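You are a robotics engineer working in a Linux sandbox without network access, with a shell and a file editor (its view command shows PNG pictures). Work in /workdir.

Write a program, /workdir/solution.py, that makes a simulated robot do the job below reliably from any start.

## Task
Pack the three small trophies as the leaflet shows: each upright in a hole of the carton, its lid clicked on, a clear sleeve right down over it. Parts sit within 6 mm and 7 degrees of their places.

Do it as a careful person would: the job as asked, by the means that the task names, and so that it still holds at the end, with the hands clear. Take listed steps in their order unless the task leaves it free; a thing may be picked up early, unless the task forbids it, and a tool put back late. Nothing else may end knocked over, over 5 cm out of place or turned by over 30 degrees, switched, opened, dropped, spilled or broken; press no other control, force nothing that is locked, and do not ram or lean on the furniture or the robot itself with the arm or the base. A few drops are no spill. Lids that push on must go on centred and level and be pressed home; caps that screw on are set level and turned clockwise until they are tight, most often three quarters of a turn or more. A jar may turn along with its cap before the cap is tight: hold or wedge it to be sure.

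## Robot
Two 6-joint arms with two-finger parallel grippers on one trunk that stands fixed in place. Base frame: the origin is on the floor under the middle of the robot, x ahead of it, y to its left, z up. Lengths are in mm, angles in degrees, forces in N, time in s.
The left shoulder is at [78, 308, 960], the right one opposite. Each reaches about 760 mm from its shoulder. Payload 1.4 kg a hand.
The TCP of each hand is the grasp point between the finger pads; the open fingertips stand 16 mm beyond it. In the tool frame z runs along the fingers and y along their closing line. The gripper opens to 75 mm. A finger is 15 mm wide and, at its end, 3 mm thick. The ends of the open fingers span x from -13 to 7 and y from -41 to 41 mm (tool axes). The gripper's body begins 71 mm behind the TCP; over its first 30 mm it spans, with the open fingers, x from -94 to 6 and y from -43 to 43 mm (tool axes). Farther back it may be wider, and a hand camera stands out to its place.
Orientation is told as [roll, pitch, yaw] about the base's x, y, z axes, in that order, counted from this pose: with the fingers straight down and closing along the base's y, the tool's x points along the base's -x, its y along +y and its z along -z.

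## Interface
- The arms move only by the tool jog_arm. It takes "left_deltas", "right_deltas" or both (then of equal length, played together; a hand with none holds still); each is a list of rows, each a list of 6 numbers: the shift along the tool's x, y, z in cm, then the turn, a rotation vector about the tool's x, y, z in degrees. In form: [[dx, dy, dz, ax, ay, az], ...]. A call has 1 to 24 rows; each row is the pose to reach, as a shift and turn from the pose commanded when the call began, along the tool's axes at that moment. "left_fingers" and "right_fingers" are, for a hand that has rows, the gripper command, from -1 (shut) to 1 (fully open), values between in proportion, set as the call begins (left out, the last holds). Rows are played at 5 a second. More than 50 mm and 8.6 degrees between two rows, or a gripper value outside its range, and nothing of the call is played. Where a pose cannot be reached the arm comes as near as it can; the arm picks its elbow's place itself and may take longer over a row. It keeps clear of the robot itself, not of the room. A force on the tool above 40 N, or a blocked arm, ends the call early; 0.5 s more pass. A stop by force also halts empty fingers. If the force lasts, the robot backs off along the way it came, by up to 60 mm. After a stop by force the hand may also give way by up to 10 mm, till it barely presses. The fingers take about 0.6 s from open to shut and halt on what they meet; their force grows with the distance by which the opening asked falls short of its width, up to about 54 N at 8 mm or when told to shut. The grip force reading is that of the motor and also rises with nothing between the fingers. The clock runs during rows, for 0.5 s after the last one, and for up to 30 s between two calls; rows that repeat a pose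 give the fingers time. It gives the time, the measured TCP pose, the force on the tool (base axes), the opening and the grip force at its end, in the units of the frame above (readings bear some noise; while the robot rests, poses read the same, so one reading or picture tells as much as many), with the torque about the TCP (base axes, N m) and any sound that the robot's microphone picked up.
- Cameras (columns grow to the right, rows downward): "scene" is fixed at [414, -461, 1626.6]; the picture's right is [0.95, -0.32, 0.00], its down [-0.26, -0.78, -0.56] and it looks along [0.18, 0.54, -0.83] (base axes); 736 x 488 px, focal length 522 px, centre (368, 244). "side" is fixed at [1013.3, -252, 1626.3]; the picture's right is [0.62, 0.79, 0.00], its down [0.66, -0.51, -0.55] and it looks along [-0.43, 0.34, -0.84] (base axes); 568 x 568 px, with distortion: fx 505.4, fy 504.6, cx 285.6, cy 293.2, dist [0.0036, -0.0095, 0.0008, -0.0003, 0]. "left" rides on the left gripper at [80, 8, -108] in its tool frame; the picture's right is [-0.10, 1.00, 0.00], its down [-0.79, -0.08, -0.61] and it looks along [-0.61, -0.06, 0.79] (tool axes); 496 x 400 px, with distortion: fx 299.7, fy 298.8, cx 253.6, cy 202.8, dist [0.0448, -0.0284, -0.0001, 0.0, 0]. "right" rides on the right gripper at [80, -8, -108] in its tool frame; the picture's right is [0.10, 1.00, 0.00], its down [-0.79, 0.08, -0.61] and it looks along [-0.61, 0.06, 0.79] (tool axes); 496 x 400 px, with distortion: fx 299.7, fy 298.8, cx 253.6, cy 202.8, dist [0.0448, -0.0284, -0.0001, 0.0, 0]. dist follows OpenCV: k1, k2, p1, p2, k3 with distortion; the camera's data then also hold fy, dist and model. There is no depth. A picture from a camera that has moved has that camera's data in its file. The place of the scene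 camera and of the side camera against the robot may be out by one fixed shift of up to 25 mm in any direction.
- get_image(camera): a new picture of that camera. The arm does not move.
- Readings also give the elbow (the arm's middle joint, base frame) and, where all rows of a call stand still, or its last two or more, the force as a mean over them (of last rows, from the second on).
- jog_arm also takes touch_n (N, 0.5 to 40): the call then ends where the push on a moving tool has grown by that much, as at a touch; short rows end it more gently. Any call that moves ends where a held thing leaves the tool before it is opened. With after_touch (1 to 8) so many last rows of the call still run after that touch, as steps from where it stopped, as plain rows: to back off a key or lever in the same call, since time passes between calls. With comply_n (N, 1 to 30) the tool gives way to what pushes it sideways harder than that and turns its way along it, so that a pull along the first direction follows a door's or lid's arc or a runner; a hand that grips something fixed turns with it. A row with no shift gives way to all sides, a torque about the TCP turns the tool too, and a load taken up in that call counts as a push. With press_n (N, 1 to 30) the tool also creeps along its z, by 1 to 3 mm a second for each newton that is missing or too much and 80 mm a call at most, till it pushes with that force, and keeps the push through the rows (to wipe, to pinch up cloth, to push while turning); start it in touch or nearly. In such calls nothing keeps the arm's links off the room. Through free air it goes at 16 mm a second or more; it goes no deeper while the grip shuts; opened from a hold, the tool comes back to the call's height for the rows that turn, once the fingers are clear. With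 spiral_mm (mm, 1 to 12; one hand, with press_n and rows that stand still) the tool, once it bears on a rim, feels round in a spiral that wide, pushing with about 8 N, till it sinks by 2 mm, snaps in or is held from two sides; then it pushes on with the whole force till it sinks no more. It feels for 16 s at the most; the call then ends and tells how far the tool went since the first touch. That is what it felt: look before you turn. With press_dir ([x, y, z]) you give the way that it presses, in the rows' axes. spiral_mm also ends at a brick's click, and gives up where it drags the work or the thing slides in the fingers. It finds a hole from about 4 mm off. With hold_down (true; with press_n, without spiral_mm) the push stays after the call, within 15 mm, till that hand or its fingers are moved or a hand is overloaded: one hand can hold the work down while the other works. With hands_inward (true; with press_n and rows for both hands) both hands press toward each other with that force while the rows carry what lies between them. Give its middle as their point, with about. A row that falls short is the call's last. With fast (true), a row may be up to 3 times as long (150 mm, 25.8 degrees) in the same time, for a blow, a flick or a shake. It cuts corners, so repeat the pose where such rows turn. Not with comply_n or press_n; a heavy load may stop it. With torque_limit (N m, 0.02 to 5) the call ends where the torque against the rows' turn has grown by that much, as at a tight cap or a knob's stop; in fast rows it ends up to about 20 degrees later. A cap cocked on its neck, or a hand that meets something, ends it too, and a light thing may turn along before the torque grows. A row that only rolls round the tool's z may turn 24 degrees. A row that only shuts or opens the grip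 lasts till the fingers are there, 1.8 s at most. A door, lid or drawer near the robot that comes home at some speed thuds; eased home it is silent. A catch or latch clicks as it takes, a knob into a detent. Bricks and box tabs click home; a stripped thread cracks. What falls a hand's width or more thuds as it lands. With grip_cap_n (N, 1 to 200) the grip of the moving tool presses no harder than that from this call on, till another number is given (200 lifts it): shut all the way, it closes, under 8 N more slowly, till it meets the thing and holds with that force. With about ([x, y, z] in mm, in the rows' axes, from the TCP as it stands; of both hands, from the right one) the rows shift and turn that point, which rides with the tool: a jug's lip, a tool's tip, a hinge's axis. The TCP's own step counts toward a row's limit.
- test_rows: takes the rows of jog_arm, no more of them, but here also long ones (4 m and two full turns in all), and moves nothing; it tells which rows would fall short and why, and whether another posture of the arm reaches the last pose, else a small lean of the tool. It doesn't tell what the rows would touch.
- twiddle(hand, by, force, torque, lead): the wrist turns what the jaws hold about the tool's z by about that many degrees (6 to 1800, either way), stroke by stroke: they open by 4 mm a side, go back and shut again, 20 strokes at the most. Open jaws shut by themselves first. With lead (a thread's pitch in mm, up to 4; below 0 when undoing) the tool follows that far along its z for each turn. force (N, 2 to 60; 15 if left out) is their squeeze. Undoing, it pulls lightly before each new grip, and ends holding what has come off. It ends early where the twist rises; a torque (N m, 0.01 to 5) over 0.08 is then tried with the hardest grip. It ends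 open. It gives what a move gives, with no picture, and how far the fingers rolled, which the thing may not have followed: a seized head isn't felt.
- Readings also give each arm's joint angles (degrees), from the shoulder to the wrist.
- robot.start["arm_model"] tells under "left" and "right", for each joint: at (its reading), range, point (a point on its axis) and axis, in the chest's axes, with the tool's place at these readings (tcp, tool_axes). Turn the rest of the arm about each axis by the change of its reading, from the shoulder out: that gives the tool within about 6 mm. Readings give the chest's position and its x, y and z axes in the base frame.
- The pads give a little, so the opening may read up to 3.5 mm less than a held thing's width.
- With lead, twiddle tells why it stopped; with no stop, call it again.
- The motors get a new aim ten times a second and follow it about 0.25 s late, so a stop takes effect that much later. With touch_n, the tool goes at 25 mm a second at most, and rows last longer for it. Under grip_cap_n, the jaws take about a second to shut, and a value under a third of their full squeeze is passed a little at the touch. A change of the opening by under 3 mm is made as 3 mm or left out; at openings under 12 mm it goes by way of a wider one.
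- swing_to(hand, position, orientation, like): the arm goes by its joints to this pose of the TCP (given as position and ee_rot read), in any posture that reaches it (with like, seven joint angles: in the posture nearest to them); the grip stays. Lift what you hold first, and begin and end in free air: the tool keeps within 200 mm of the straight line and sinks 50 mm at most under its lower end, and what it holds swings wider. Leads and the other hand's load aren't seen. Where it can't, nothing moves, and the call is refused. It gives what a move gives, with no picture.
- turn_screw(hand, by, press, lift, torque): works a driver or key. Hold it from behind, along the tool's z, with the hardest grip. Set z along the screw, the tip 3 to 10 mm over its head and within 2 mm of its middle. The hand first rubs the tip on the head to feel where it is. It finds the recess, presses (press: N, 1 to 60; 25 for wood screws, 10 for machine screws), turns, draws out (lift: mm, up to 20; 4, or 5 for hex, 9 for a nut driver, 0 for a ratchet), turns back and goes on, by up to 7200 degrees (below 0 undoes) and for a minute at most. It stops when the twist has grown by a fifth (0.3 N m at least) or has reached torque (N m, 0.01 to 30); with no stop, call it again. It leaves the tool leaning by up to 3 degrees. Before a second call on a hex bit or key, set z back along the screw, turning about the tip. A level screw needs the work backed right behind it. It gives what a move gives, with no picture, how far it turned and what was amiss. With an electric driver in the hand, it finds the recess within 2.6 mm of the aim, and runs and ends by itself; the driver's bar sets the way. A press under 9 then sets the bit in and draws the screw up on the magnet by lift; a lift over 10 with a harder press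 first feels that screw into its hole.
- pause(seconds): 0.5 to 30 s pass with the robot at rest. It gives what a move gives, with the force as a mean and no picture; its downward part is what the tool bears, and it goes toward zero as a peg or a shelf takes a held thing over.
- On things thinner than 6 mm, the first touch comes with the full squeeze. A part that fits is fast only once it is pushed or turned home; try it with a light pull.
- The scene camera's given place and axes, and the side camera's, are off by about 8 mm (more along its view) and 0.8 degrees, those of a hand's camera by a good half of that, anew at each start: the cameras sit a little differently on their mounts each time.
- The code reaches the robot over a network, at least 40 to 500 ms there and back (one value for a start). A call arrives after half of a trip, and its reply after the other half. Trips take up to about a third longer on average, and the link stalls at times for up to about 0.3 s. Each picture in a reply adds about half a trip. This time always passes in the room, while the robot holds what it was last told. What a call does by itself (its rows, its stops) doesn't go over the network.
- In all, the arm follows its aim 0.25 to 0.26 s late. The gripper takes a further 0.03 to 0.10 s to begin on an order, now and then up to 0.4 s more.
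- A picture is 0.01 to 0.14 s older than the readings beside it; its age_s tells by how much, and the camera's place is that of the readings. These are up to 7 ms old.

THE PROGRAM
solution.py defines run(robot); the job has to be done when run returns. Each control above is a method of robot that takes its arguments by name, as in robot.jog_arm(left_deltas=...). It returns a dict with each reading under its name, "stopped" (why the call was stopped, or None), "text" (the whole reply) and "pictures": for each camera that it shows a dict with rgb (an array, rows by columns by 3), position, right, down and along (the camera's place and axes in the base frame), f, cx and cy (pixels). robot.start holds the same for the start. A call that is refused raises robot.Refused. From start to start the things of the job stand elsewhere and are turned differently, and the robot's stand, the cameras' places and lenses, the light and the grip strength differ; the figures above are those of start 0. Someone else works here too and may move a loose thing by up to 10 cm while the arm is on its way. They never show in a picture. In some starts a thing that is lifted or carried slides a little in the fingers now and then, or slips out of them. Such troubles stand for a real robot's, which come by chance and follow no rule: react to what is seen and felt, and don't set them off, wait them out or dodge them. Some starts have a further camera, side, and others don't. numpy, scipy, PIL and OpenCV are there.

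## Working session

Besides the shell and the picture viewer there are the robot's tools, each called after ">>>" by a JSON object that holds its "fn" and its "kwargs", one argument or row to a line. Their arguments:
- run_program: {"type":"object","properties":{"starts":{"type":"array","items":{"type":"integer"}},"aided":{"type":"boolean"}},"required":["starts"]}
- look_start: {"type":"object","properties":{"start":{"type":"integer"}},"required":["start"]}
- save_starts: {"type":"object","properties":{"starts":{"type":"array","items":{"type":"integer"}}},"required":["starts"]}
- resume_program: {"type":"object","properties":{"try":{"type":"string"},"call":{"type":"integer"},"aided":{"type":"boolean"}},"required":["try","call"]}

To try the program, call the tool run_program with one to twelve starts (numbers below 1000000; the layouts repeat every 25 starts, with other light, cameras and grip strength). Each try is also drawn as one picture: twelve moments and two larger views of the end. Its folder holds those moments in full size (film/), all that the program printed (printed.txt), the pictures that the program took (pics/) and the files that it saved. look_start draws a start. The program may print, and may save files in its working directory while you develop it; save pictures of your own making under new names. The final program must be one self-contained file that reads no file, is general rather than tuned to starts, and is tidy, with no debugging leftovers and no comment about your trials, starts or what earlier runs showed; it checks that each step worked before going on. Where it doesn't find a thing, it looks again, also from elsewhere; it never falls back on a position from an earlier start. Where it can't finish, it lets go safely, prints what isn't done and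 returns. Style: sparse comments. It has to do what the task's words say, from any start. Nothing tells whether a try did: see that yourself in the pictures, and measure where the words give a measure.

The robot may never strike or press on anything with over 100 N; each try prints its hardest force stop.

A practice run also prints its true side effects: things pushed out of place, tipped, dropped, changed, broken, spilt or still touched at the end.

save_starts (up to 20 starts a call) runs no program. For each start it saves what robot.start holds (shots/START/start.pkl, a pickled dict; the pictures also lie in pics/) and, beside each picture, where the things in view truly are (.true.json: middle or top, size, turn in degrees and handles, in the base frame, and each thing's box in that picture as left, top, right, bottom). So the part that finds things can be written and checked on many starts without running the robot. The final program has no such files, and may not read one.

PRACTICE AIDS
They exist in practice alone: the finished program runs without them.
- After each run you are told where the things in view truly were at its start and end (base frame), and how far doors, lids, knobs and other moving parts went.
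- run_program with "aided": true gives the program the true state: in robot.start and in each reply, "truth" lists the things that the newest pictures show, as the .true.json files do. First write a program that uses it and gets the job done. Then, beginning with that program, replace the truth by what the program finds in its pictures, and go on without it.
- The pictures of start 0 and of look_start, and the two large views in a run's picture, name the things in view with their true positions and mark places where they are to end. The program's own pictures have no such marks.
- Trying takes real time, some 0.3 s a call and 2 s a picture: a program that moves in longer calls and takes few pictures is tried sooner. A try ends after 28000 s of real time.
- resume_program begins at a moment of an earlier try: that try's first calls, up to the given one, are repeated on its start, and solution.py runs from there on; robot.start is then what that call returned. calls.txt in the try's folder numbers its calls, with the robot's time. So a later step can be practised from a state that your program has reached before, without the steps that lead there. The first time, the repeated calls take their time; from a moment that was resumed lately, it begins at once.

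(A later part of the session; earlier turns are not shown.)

```bash
cd /workdir && ls && ls src runs && cat src/a_geom.py && cat src/b_arm.py
```

```text
ba.pkl
ba.py
base0.py
base1.py
c1.py
c2.py
c3.py
cal.pkl
common.py
geo.py
geo2.py
geo3.py
geo4.py
kin.py
pics
runs
sfm.py
sheet.py
shots
solution.py
src
start0
t_cal.py
v.png
v2.png
vis0.py
x24.npy
runs:
003_start3
007_start13
007_start24
007_start3
008_start24

src:
a_geom.py
b_arm.py
c_calib.py
"""Packs three small trophies: each upright in a hole of the carton, its lid clicked on, a sleeve over it.

Lengths are in mm and angles in degrees. Poses are 4x4 matrices, often stacked. A part's own frame
has its origin in the middle of its foot and z along its axis.
"""
import itertools

import cv2
import numpy as np
from numpy.linalg import inv, norm
from scipy import ndimage, sparse
from scipy.sparse.csgraph import connected_components
from scipy.spatial.transform import Rotation

CELL_PITCH, CELL_HALF, CELL_FLOOR, CARTON_TOP, HOLE_FLOOR = 81.0, 39.0, 29.0, 38.0, 3.0
TROPHY_HEIGHT, LID_PLUG, SLEEVE_HEIGHT, SLEEVE_RADIUS, TRAY_FLOOR = 149.0, 4.0, 160.0, 34.0, 4.0

# Turned parts as stacks of cones: (lower height, its radius, upper height, its radius).
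SHAPES = {
    "trophy": [(0, 8.5, 27, 8.5), (27, 9, 65, 22), (65, 22, 112, 29), (112, 17.3, 149, 19.8)],
    "lid": [(0, 17, 4, 17), (4, 24, 8, 24), (8, 20, 18, 8), (18, 7, 37, 7)],
    "sleeve": [(0, SLEEVE_RADIUS, SLEEVE_HEIGHT, SLEEVE_RADIUS)],
}
# A finger along the tool's z: its thickness, and how far it extends along the tool's -x.
FINGER_Z = np.array([-71.0, -55, -45, -30, -14, 0, 15])
FINGER_THICK = np.array([24.0, 24, 20.5, 14, 7, 4, 2.5])
FINGER_BACK = np.array([90.0, 80, 54, 36, 24, 15, 8])
OPEN = 75.0


class Trouble(Exception):
    """A step did not work out."""


# ---------------------------------------------------------------- geometry

def pose(rotation=np.eye(3), position=(0, 0, 0)):
    rotation, position = np.asarray(rotation), np.asarray(position)
    out = np.zeros(np.broadcast_shapes(rotation.shape[:-2], position.shape[:-1]) + (4, 4))
    out[..., :3, :3], out[..., :3, 3], out[..., 3, 3] = rotation, position, 1
    return out


def vec(*parts):
    return np.stack(np.broadcast_arrays(*parts), -1).astype(float)


def unit(v):
    return v / (norm(v, axis=-1, keepdims=True) + 1e-12)


def shift(x=0.0, y=0.0, z=0.0):
    return pose(position=vec(x, y, z))


def turn(axis, angle):
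    angle = np.radians(angle)
    i, j = {"x": (1, 2), "y": (2, 0), "z": (0, 1)}[axis]
    out = np.tile(np.eye(4), np.shape(angle) + (1, 1))
    out[..., i, i] = out[..., j, j] = np.cos(angle)
    out[..., j, i], out[..., i, j] = np.sin(angle), -np.sin(angle)
    return out


def from_step(step):
    return pose(Rotation.from_rotvec(step[..., 3:], degrees=True).as_matrix(), step[..., :3])


def to_step(frame):
    return np.concatenate([frame[..., :3, 3], Rotation.from_matrix(frame[..., :3, :3]).as_rotvec(degrees=True)], -1)


def place(frame, points):
    return points @ np.swapaxes(frame[..., :3, :3], -1, -2) + frame[..., None, :3, 3]


def along(frame, height):
    return frame[..., :3, 3] + height * frame[..., :3, 2]


def lean(frame):
    return np.degrees(np.arccos(np.clip(frame[..., 2, 2], -1, 1)))


def heading(v):
    return np.degrees(np.arctan2(v[..., 1], v[..., 0]))


def grid(*axes):
    return [a.ravel() for a in np.meshgrid(*axes, indexing="ij")]


def outside(*excess):
    """Signed distance to a solid, from the distances beyond its mutually square faces."""
    return np.sqrt(sum(np.maximum(e, 0) ** 2 for e in excess)) + np.minimum(np.maximum.reduce(excess), 0)


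def hand_distance(points, gap):
    x, y, z = points[..., 0], np.abs(points[..., 1]), points[..., 2]
    thick, back = np.interp(z, FINGER_Z, FINGER_THICK), np.interp(z, FINGER_Z, FINGER_BACK)
    return np.minimum.reduce([
        outside(np.maximum(x - 7, 0.75 * (-back - x)), np.maximum(gap / 2 - y, y - gap / 2 - thick), np.abs(z + 28) - 43),
        outside(np.abs(x + 44) - 50, y - 43, np.abs(z + 75) - 11),
        outside(np.hypot(x + 44, y) - 30, np.abs(z + 140) - 56),
        outside(np.abs(x) - 94, y - 14, np.abs(z + 117) - 8),
        norm(vec(x - 87, np.maximum(y - 9, 0), z + 117), axis=-1) - 18])


class Thing:
    def __init__(self, kind, frame):
        self.kind, self.frame = kind, frame
        self.seat = None

    def distance(self, points):
        x, y, z = np.moveaxis(place(inv(self.frame), points), -1, 0)
        if self.kind == "carton":
            return outside(np.abs(x) - 123, np.abs(y) - 42, z - CARTON_TOP)
        if self.kind == "crate":
            edge = np.maximum(np.abs(x) - 150, np.abs(y) - 115)
            return outside(np.maximum(edge, -edge - np.interp(z, [0, 60], [27, 16])), z - 60)
        radius = np.hypot(x, y)
        return np.minimum.reduce([outside(radius - np.interp(z, [z0, z1], [r0, r1]), np.maximum(z0 - z, z - z1))
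                                  for z0, r0, z1, r1 in SHAPES[self.kind]])

    def skin(self):
        rings = [(z, np.interp(z, [z0, z1], [r0, r1])) for z0, r0, z1, r1 in SHAPES[self.kind]
                 for z in np.linspace(z0, z1, 2 + int((z1 - z0) / 40))]
        a = np.radians(np.arange(0, 360, 45))
        return np.vstack([vec(r * np.cos(a), r * np.sin(a), z) for z, r in rings])

    @property
    def middle(self):
        return along(self.frame, SHAPES[self.kind][-1][2] / 2 if self.kind in SHAPES else 30)


# ---------------------------------------------------------------- arms

class Arm:
    """One arm. `motor` holds the angles that it reads, `q` the angles that its links truly have."""

    MASSES = np.array([0, 1.47, 0.98, 0.47, 0.4, 0.7])
    SAG = np.array([0, 0.02, 0.03, 0.3, 0.3, 0])
    PLAY_UNDER_LOAD = np.array([0, 0.12, 0.12, 0.12, 0.08, 0.03])
    PLAY_IN_MOTION = np.array([0.12, 0, 0, 0, 0.02, 0.04])
    FRICTION_LAG = np.array([0.13, 0.3, 0.2, 0.2, 0.2, 0.15])

    def __init__(self, robot, side):
        self.robot, self.side = robot, side
        self.sign = 1 if side == "right" else -1
        model, joints = robot.start["arm_model"][side], [0, 1, 3, 4, 5, 6]
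        self.limits = np.array(model["range"])[joints]
        self.base = np.array([*model["point"][0][:2], round(robot.start["chest position"][2])])
        self.offsets, self.mount_error, self.slack = np.zeros(6), np.zeros(6), np.zeros(6)
        self.motor = self.held = self.hold = None
        self.read(robot.start)
        self.aim = self.motor.copy()
        self.nominal_mount = inv(self.forward(self.motor)) @ camera_frame(robot.start["pictures"][side])

    def links(self, q):
        q = np.moveaxis(q, -1, 0)
        hip = pose(position=self.base) @ turn("z", self.sign * q[0])
        upper = hip @ shift(20) @ turn("y", q[1])
        fore = upper @ shift(z=264) @ turn("y", q[2] - 90)
        wrist = fore @ shift(245, 0, 60) @ turn("y", q[3] - 90)
        knuckle = wrist @ shift(z=-74.1) @ turn("x", self.sign * (90 - q[4]))
        return hip, upper, fore, wrist, knuckle, knuckle @ turn("z", -self.sign * q[5]) @ turn("y", 180)

    def forward(self, q):
        return self.links(q)[-1] @ shift(44, 0, 166.3)

    def inverse(self, tool):
        centre = (tool @ shift(-44, 0, -166.3))[..., :3, 3] - self.base
        yaw = heading(centre)
        m = turn("z", -yaw) @ tool @ turn("y", 180)
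        pitch = np.arctan2(m[..., 0, 2], m[..., 2, 2])
        out = np.hypot(centre[..., 0], centre[..., 1]) - 20 + 74.1 * np.sin(pitch)
        up = centre[..., 2] + 74.1 * np.cos(pitch)
        upper, fore = 264.0, np.hypot(245, 60)
        bend = np.arccos(np.clip((out ** 2 + up ** 2 - upper ** 2 - fore ** 2) / (2 * upper * fore), -1, 1))
        shoulder = np.arctan2(out, up) - np.arctan2(fore * np.sin(bend), upper + fore * np.cos(bend))
        elbow = bend + np.arctan2(60, 245)
        return np.degrees(vec(np.radians(self.sign * yaw), shoulder, elbow, pitch + np.pi - shoulder - elbow,
                              np.pi / 2 + self.sign * np.arcsin(np.clip(m[..., 1, 2], -1, 1)),
                              -self.sign * np.arctan2(m[..., 1, 0], m[..., 1, 1])))

    def room(self, q):
        """Degrees left to the nearest joint stop, stretched elbow or folded wrist."""
        low = np.maximum(self.limits[:, 0] + self.offsets + 1, [-80, -50, 30, -90, 20, -180])
        high = np.minimum(self.limits[:, 1] + self.offsets - 1, [95, 180, 165, 180, 160, 180])
        return np.minimum(q - low, high - q).min(-1)

    def axes(self, q):
        links = self.links(q)
        ways = [(2, self.sign), (1, 1), (1, 1), (1, 1), (0, -self.sign), (2, self.sign)]
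        return np.array([f[:3, k] * s for f, (k, s) in zip(links, ways)]), np.array([f[:3, 3] for f in links])

    def droop(self, q):
        axes, at = self.axes(q)
        centres = [at[0], (at[1] + at[2]) / 2, (at[2] + at[3]) / 2, (at[3] + at[4]) / 2, at[4], along(self.links(q)[-1], 76)]
        weights = vec(0, 0, -9.81e-3 * self.MASSES)
        load = np.array([axes[i] @ np.cross(centres[i:] - at[i], weights[i:]).sum(0) for i in range(6)])
        return self.SAG * load + self.PLAY_UNDER_LOAD * np.tanh(load / 0.05)

    def read(self, reply):
        rotation = Rotation.from_euler("xyz", reply[self.side + "_ee_rot"], degrees=True).as_matrix()
        motor = self.inverse(pose(rotation, reply[self.side + "_position"]) @ turn("y", 180))
        if self.motor is not None:
            self.slack = np.clip(self.slack + (motor - self.motor) / 0.13, -1, 1)
        self.motor = motor
        self.bent = motor + self.droop(motor) - self.PLAY_IN_MOTION * self.slack
        self.gap, self.force = reply[self.side + "_finger_gap"], np.array(reply[self.side + "_contact_force"])
        if self.held:
            self.held.frame = self.tool @ self.hold

    @property
    def q(self):
        return self.bent + self.offsets

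    @property
    def tool(self):
        return self.forward(self.q)

    @property
    def mount(self):
        return self.nominal_mount @ from_step(self.mount_error)

    def take(self, thing):
        self.held, self.hold = thing, inv(self.tool) @ thing.frame

    def hand_balls(self, gap):
        balls = [(x, s * (gap / 2 + y), z, 1) for z, thick, back in zip(FINGER_Z, FINGER_THICK, FINGER_BACK)
                 for s in (-1, 1) for x, y in ((6, 1), (6, thick - 1), (1 - back, 1), (-back / 2, thick - 1))]
        balls += [(x, y, -76, 12) for x in (-82, -44, -6) for y in (-31, 0, 31)]
        balls += [(-44, 0, z, 31) for z in (-105, -135, -166)] + [(-82, 0, -100, 15)]
        return np.array(balls + [(x, -self.sign * x / 10, -117, r) for x, r in ((10, 10), (35, 10), (60, 10), (87, 18))])

    def arm_balls(self, q):
        _, upper, fore, wrist, _, _ = self.links(q)
        centres = [place(upper, vec(0, 0, [130, 200, 264])), place(fore, vec([50, 100, 150, 200, 245], 0, 60)),
                   place(wrist, vec([40, 40, 75], 0, [-20, -74, -74]))]
        return np.concatenate(centres, -2), np.array([45, 45, 55, 45, 38, 38, 38, 45, 40, 38, 36])

    def distance(self, points, q=None, gap=None):
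        q = self.q if q is None else q
        centres, radii = self.arm_balls(q)
        hand = hand_distance(place(inv(self.forward(q)), points), self.gap if gap is None else gap)
        square = (points ** 2).sum(-1)[..., None] - 2 * points @ centres.T + (centres ** 2).sum(-1)
        return np.minimum(hand, (np.sqrt(np.maximum(square, 0)) - radii).min(-1))

    def send(self, aims, gap=None, **options):
        """Plays motor angles as rows; returns the last reply."""
        for first in range(0, len(aims), 24):
            chunk = np.array(aims[first:first + 24])
            rows = to_step(inv(self.forward(self.aim)) @ self.forward(chunk)) / [10, 10, 10, 1, 1, 1]
            options[self.side + "_deltas"] = rows.round(4).tolist()
            if gap is not None:
                options[self.side + "_fingers"] = float(np.clip(2 * gap / OPEN - 1, -1, 1))
            reply = self.robot.jog_arm(**options)
            self.read(reply)
            self.aim = chunk[-1]
            if reply["stopped"]:
                self.aim = self.motor.copy()
                break
        return reply

    def follow(self, path, pace=1.0, gap=None):
        """Moves through a list of link angles, straight in joint space."""
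        aims, last = [], self.aim
        for before, q in zip([self.q, *path], path):
            aim = q - self.offsets - self.droop(q) + (self.FRICTION_LAG + self.PLAY_IN_MOTION) * np.tanh((q - before) / 0.2)
            probe = self.forward(np.linspace(last, aim, 9))
            steps = to_step(inv(probe[:-1]) @ probe[1:]) * 8
            size = max(norm(steps[:, :3], axis=1).max() / 40, norm(steps[:, 3:], axis=1).max() / 8, np.abs(aim - last).max() / 10)
            aims += list(np.linspace(last, aim, int(size / pace) + 2)[1:])
            last = aim
        aims.insert(-1, 0.7 * last + 0.3 * ([self.aim] + aims)[-2])
        reply = self.send(aims, gap)
        if reply["stopped"] or np.abs(self.motor - self.aim).max() > 6:
            self.aim = self.motor.copy()
            raise Trouble(f"the {self.side} arm was held up ({reply['stopped']})")

    def line(self, goal, start=None):
        start = self.tool if start is None else start
        step = to_step(inv(start) @ goal)
        count = int(max(norm(step[:3]) / 12, norm(step[3:]) / 4)) + 1
        return self.inverse(start @ from_step(np.linspace(0, 1, count + 1)[1:, None] * step))

    def glide(self, goal, pace=0.4, gap=None):
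        path = self.line(goal)
        if self.room(path).min() < -8:
            raise Trouble(f"the {self.side} arm cannot reach")
        self.follow(list(path), pace, gap)

    def settle(self, goal, point=(0, 0, 0), within=0.7, tries=5):
        """Nudges the aim until a point of the tool rests where the goal has it."""
        target, point = self.inverse(goal), np.array([point], float)
        for _ in range(tries):
            miss = (place(goal, point) - place(self.tool, point))[0]
            if norm(miss * [1, 1, 0.6]) < within and norm(to_step(inv(goal) @ self.tool)[3:]) < 0.8:
                return
            error = np.clip(target - self.q, -1.5, 1.5)
            way = np.tanh(error / 0.08)
            unwound = np.clip(self.FRICTION_LAG - (self.aim - self.motor) * np.sign(error), 0, 2 * self.FRICTION_LAG)
            self.send([self.aim + 0.9 * error + 0.6 * way * unwound])
```

```bash
cd /workdir && cat src/c_calib.py && cat t_cal.py && cat common.py
```

```text
# ---------------------------------------------------------------- pictures and calibration

def camera_frame(picture):
    axes = np.array([picture["right"], picture["down"], picture["along"]]).T
    return pose(Rotation.from_matrix(axes).as_matrix(), picture["position"])


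def sample(image, pixels, how=cv2.INTER_LINEAR):
    flat = np.nan_to_num(pixels).reshape(-1, pixels.shape[-2], 2).astype(np.float32)
    return cv2.remap(image, flat, None, how).reshape(pixels.shape[:-1] + image.shape[2:])


def ramp(value, low, high):
    return np.clip((value - low) / (high - low), 0, 1)


GREEN, GOLD, BLUE, WHITE, BROWN, CLEAR, RIM = range(7)


class View:
    """An undistorted picture of a hand camera, with the state of both arms as it was taken."""

    def __init__(self, picture, arm, other):
        self.lens = np.array([[picture["f"], 0, picture["cx"] - 0.5], [0, picture.get("fy", picture["f"]), picture["cy"] - 0.5], [0, 0, 1]])
        self.rgb = cv2.undistort(np.ascontiguousarray(picture["rgb"], np.uint8), self.lens, np.array(picture.get("dist", np.zeros(5))))
        self.arm, self.bent, self.gap = arm, arm.bent, arm.gap
        self.other, self.other_bent, self.other_gap = other, other.bent, other.gap
        self.spots = self.cached = None

    @property
    def frame(self):
        return self.arm.forward(self.bent + self.arm.offsets) @ self.arm.mount

    def pixels(self, seen):
        return (seen @ self.lens.T)[..., :2] / np.maximum(seen[..., 2:], 1e-3)

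    def project(self, points):
        return self.pixels(place(inv(self.frame), points))

    def rays(self, pixels):
        return unit(vec(pixels[..., 0], pixels[..., 1], 1) @ inv(self.lens).T @ self.frame[:3, :3].T)

    def on_plane(self, pixels, height):
        eye, rays = self.frame[:3, 3], self.rays(pixels)
        return eye + rays * (height - eye[2]) / np.minimum(rays[..., 2:], -1e-3)

    def free(self, margin):
        """Mask of the pixels that the camera's own hand leaves free."""
        mask = np.zeros(self.rgb.shape[:2], np.uint8)
        mask[2:-2, 2:-2] = 1
        blocks = [vec(*grid([-94, 7], [-62, 62], [-64, -90]))]
        for s, i in itertools.product((-1, 1), range(len(FINGER_Z) - 1)):
            blocks.append(np.vstack([vec([7, 7, -FINGER_BACK[k]], s * (self.gap / 2 + np.array([0, FINGER_THICK[k], 0])), FINGER_Z[k])
                                     for k in (i, i + 1)]))
        for block in blocks:
            corners = self.pixels(place(inv(self.arm.mount), block))
            cv2.fillConvexPoly(mask, cv2.convexHull(corners.round().astype(np.int32)), 0)
        mask[2:] = np.minimum.accumulate(mask[2:], 0)
        return cv2.erode(mask, np.ones((2 * margin + 1,) * 2, np.uint8))

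    def layers(self):
        """The smoothed picture, how well each pixel matches each colour, and the free mask."""
        if self.cached is None:
            smooth, free = cv2.GaussianBlur(self.rgb.astype(np.float32), (0, 0), 0.7), self.free(2)
            top = smooth.max(2)
            grey = (top - smooth.min(2) < 0.3 * top) & (top > 60) & (top < 240) & (free > 0)
            cast = np.median(smooth[grey] / smooth[grey].mean(1, keepdims=True), 0) if grey.sum() > 2000 else 1
            r, g, b = np.moveaxis(smooth / cast, -1, 0)
            warm = (np.minimum(r, g) - b) / (top + 15)
            colours = [ramp((g - np.maximum(r, 0.85 * b) - 0.03 * g) / (g + 12), 0.08, 0.3),
                       np.maximum(ramp(warm, 0.2, 0.38) * ramp(r / (g + 1), 0.85, 0.97), ramp(r, 235, 250) * ramp(warm, 0.03, 0.12)),
                       ramp((b - np.maximum(r, g)) / (b + 12), 0.12, 0.35),
                       ramp(b / np.percentile(b[free > 0], 97), 0.3, 0.9) * ramp(warm, 0.22, 0.1),
                       ramp((r - b) / (r + 12), 0.1, 0.3)]
            self.cached = smooth, np.dstack(colours + [0 * r, 0 * r]).astype(np.float16), free.astype(np.float32)
        return self.cached

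    def colour(self, which):
        return self.layers()[1][..., which].astype(np.float32)

    def features(self):
        if self.spots is None:
            sift = cv2.SIFT_create(900, contrastThreshold=0.012, enable_precise_upscale=True)
            points, marks = sift.detectAndCompute(cv2.cvtColor(self.rgb, cv2.COLOR_RGB2GRAY), self.free(8))
            keep = [i for i, p in enumerate(points) if p.size < 9]
            self.spots = np.array([points[i].pt for i in keep]).reshape(-1, 2)
            self.marks = np.sqrt(marks[keep] / marks[keep].sum(1, keepdims=True)) if keep else np.zeros((0, 128))
        return self.spots, self.marks


class Calibration:
    """Finds joint offsets and camera mounts that make the hand cameras' pictures agree with each other."""

    SPREAD = np.tile([1, 1, 1, 3, 3, 3, 5, 5, 8, 0.5, 0.5, 0.5], 2)
    # The outer edge of a finger as its camera sees it: height along the tool's z, thickness.
    FINGER_EDGE = np.array([[12, 1.5], [-13, 6.4], [-44, 20.0], [-54, 23.3]])

    def __init__(self, arms):
        self.arms, self.views, self.matches, self.finger_edges = arms, [], [], {}

    def add(self, view):
        spots, marks = view.features()
        if len(spots) < 10:
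            return
        starts = np.cumsum([0] + [len(v.spots) for v in self.views])
        rays, eye, mine = view.rays(spots), view.frame[:3, 3], np.arange(len(spots))
        for start, earlier in zip(starts, self.views):
            base = eye - earlier.frame[:3, 3]
            likeness = marks @ earlier.marks.T
            theirs = likeness.argmax(1)
            best, good = likeness[mine, theirs], likeness.argmax(0)[theirs] == mine
            likeness[mine, theirs] = 0
            good &= 1 - best < 0.55 * (1 - likeness.max(1))
            good &= np.abs((unit(np.cross(base, rays)) * earlier.rays(earlier.spots[theirs])).sum(1)) < 0.2
            if good.sum() >= 6 and norm(base) > 15:
                self.matches.append(np.c_[starts[-1] + mine[good], start + theirs[good]])
        self.views.append(view)

    def measure_fingers(self, arm, views):
        """Places the camera on its hand by the open fingers, which stand out in the mean of many pictures."""
        mean = cv2.GaussianBlur(np.mean([v.rgb.max(2) for v in views], 0).astype(np.float32), (0, 0), 0.7)
        edge = np.vstack([np.linspace(a, b, 12)[1:-1] for a, b in zip(self.FINGER_EDGE, self.FINGER_EDGE[1:])])
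        slope = np.repeat(np.diff(self.FINGER_EDGE, axis=0), 10, 0)
        half, pixels = views[0].gap / 2, views[0].pixels
        points = np.vstack([vec(7, s * (half + edge[:, 1]), edge[:, 0]) for s in (-1, 1)] + [vec(7, [-half - 0.5, half + 0.5] * 3, 13.8)])
        tangents = unit(np.vstack([vec(0, slope[:, 1], s * slope[:, 0]) for s in (-1, 1)] + [vec(0, np.ones(6), 0)]))

        def outline(error):
            to_camera = inv(arm.nominal_mount @ from_step(error))
            at = pixels(place(to_camera, points))
            return at, unit(pixels(place(to_camera, points + tangents)) - at)[..., ::-1] * [1, -1]

        errors = vec(*grid(np.arange(-14, 14.1, 1), np.arange(-14, 14.1, 1), np.arange(-24, 24.1, 2)), 0, 0, 0)
        at, normals = outline(errors)
        error = errors[np.tanh((sample(mean, at + 3 * normals) - sample(mean, at - 3 * normals)) / 40).sum(1).argmax()]
        for reach in (5, 2.5):
            at, normals = outline(error)
            steps = np.arange(-reach, reach + 0.01, 0.1)
            lines = at[:, None] + normals[:, None] * steps[:, None]
            rise = sample(mean, lines + normals[:, None], cv2.INTER_CUBIC) - sample(mean, lines - normals[:, None], cv2.INTER_CUBIC)
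            found = at + normals * steps[rise.argmax(1), None]

            def misses(error, found=found, normals=normals):
                return ((outline(error)[0] - found) * normals).sum(-1)

            for _ in range(4):
                miss = misses(error)
                slopes = (misses(error + 1e-3 * np.eye(6)[:3]) - miss).T * 1e3
                weights = 1 / (1 + (3 * miss / reach) ** 2)
                error = error - np.r_[np.linalg.solve(slopes.T * weights @ slopes, slopes.T * weights @ miss), 0, 0, 0]
        if np.median(np.abs(misses(error))) < 0.8:
            arm.mount_error, self.finger_edges[arm] = error, misses

    def solve(self, gates):
        """Bundle adjustment; `gates` are the shrinking pixel errors up to which a match counts."""
        if not self.matches:
            raise Trouble("the hand cameras' pictures have nothing in common")
        matches = np.vstack(self.matches)
        owner = np.repeat(np.arange(len(self.views)), [len(v.spots) for v in self.views])
        seen = np.vstack([(v.spots - v.lens[:2, 2]) / np.diag(v.lens)[:2] for v in self.views])
        bent, side = np.array([v.bent for v in self.views]), np.array([self.arms.index(v.arm) for v in self.views])
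        x = np.concatenate([np.r_[arm.offsets, arm.mount_error] for arm in self.arms])

        def cameras(x):
            out = np.zeros((len(bent), 4, 4))
            for k, (arm, own) in enumerate(zip(self.arms, x.reshape(2, 12))):
                out[side == k] = arm.forward(bent[side == k] + own[:6]) @ arm.nominal_mount @ from_step(own[6:])
            return out

        for gate in gates:
            frames = cameras(x)[owner]
            rays, eyes = unit(np.einsum("nij,nj->ni", frames[:, :3, :3], vec(*seen.T, 1))), frames[:, :3, 3]
            first, second = (np.cross(eyes[matches[:, 0]] - eyes[matches[:, 1]], rays[m]) for m in matches.T)
            off = 300 * (first * rays[matches[:, 1]]).sum(1) / np.sqrt((first ** 2 + second ** 2).sum(1))
            good = matches[np.abs(off) < gate]
            if len(good) < 30:
                raise Trouble("the hand cameras' pictures do not agree")
            if gate > 4:
                used, track = good.ravel(), np.repeat(np.arange(len(good)), 2)
            else:
                labels = connected_components(sparse.coo_matrix((np.ones(len(good)), good.T), (len(seen),) * 2), directed=False)[1]
                used = np.unique(good)
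                track = np.unique(labels[used], return_inverse=True)[1]
            gather = sparse.csr_matrix((np.ones(len(used)), (track, np.arange(len(used)))))

            def per_track(square, right):
                square, right = ((gather @ a.reshape(len(used), -1)).reshape(-1, *a.shape[1:]) for a in (square, right))
                return np.linalg.solve(square + 1e-9 * np.eye(3), right)[track]

            def reproject(x):
                frames = cameras(x)[owner[used]]
                local = np.einsum("nji,nj->ni", frames[:, :3, :3], points - frames[:, :3, 3])
                return 300 * (local[:, :2] / local[:, 2:] - seen[used]), local

            across, pull = np.eye(3) - rays[used, :, None] * rays[used, None, :], np.ones((len(used), 1, 1))
            for _ in range(4):
                points = per_track(across * pull, across @ eyes[used, :, None] * pull)[..., 0]
                miss, local = reproject(x)
                trust = (local[:, 2] > 80) * (local[:, 2] < 4000) / (1 + (miss ** 2).sum(1) / (gate / 3) ** 2)
                pull = (trust * (300 / np.maximum(local[:, 2], 80)) ** 2 + 1e-6)[:, None, None]
            by_point = np.concatenate([np.tile(np.eye(2), (len(used), 1, 1)), -(local[:, :2] / local[:, 2:])[..., None]], -1)
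            by_point = 300 / local[:, 2, None, None] * by_point @ frames[used, :3, :3].transpose(0, 2, 1)
            system = np.stack([(reproject(x + e)[0] - miss) * 1e3 for e in 1e-3 * np.eye(24)] + [miss], -1)
            by_point, system = (a * np.sqrt(trust)[:, None, None] for a in (by_point, system))
            flipped = by_point.transpose(0, 2, 1)
            rows = [(system - by_point @ per_track(flipped @ by_point, flipped @ system)).reshape(-1, 25), np.c_[np.eye(24), x] / self.SPREAD[:, None]]
            for arm, misses in self.finger_edges.items():
                own = 12 * self.arms.index(arm) + np.arange(6, 12)
                edge = misses(x[own])
                block = np.zeros((len(edge), 25))
                block[:, own], block[:, 24] = (misses(x[own] + 1e-3 * np.eye(6)) - edge).T * 1e3, edge
                rows.append(block / np.sqrt(1 + edge ** 2)[:, None])
            rows = np.vstack(rows)
            x -= np.linalg.solve(rows[:, :24].T @ rows[:, :24], rows[:, :24].T @ rows[:, 24])
        for arm, own in zip(self.arms, x.reshape(2, 12)):
            arm.offsets, arm.mount_error = own[:6], own[6:]
        return np.median(norm(miss, axis=1)), trust.sum()


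import pickle,time,types
for f in 'a_geom b_arm c_calib'.split(): exec(open(f'src/{f}.py').read())
np.set_printoptions(suppress=True,precision=2,linewidth=200)
def loadv(run):
    log=pickle.load(open(f'runs/{run}/log.pkl','rb')); rb=types.SimpleNamespace(start=log[0]); A=[Arm(rb,'left'),Arm(rb,'right')]; V=[]
    for r in log:
        if 'clock' in r:
            for a in A: a.read(r)
        if 'tag' in r:
            c=list(r['pictures'])[0]; k=c=='right'; v=View(r['pictures'][c],A[k],A[1-k]); v.tag=r['tag']; V.append(v)
    return log[0],A,V
if __name__=='__main__':
  for run in ['007_start13','007_start3','007_start24']:
    st,A,V=loadv(run); C=Calibration(A); t=time.time()
    for a in A: C.measure_fingers(a,[v for v in V if v.arm is a][::4]); print(a.mount_error, np.median(abs(C.finger_edges[a](a.mount_error))))
    fe=C.finger_edges; C.finger_edges={}
    for v in V: C.add(v)
    print(C.solve([60,30,12,6,3,2,1.5,1.5]),time.time()-t)
    for a in A: m=fe[a](a.mount_error); print(a.offsets,a.mount_error,((m[:30]+m[30:60])/2)[[0,4,9,10,14,19,20,24,29]],m[-2:])
    C.finger_edges=fe; print(C.solve([3,2,1.5,1.5]))
    for a in A: m=fe[a](a.mount_error); print(a.offsets,a.mount_error,((m[:30]+m[30:60])/2)[[0,4,9,10,14,19,20,24,29]],m[-2:])
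import json,pickle,glob,numpy as np,cv2
def truth(s):
    T=[]
    for f in glob.glob(f'/workdir/shots/{s}/pics/*.true.json'):
        for t in json.load(open(f))['things']:
            if not any(u['name']==t['name'] and u['centre']==t['centre'] for u in T): T.append(t)
    return T
def start(s): return pickle.load(open(f'/workdir/shots/{s}/start.pkl','rb'))
```

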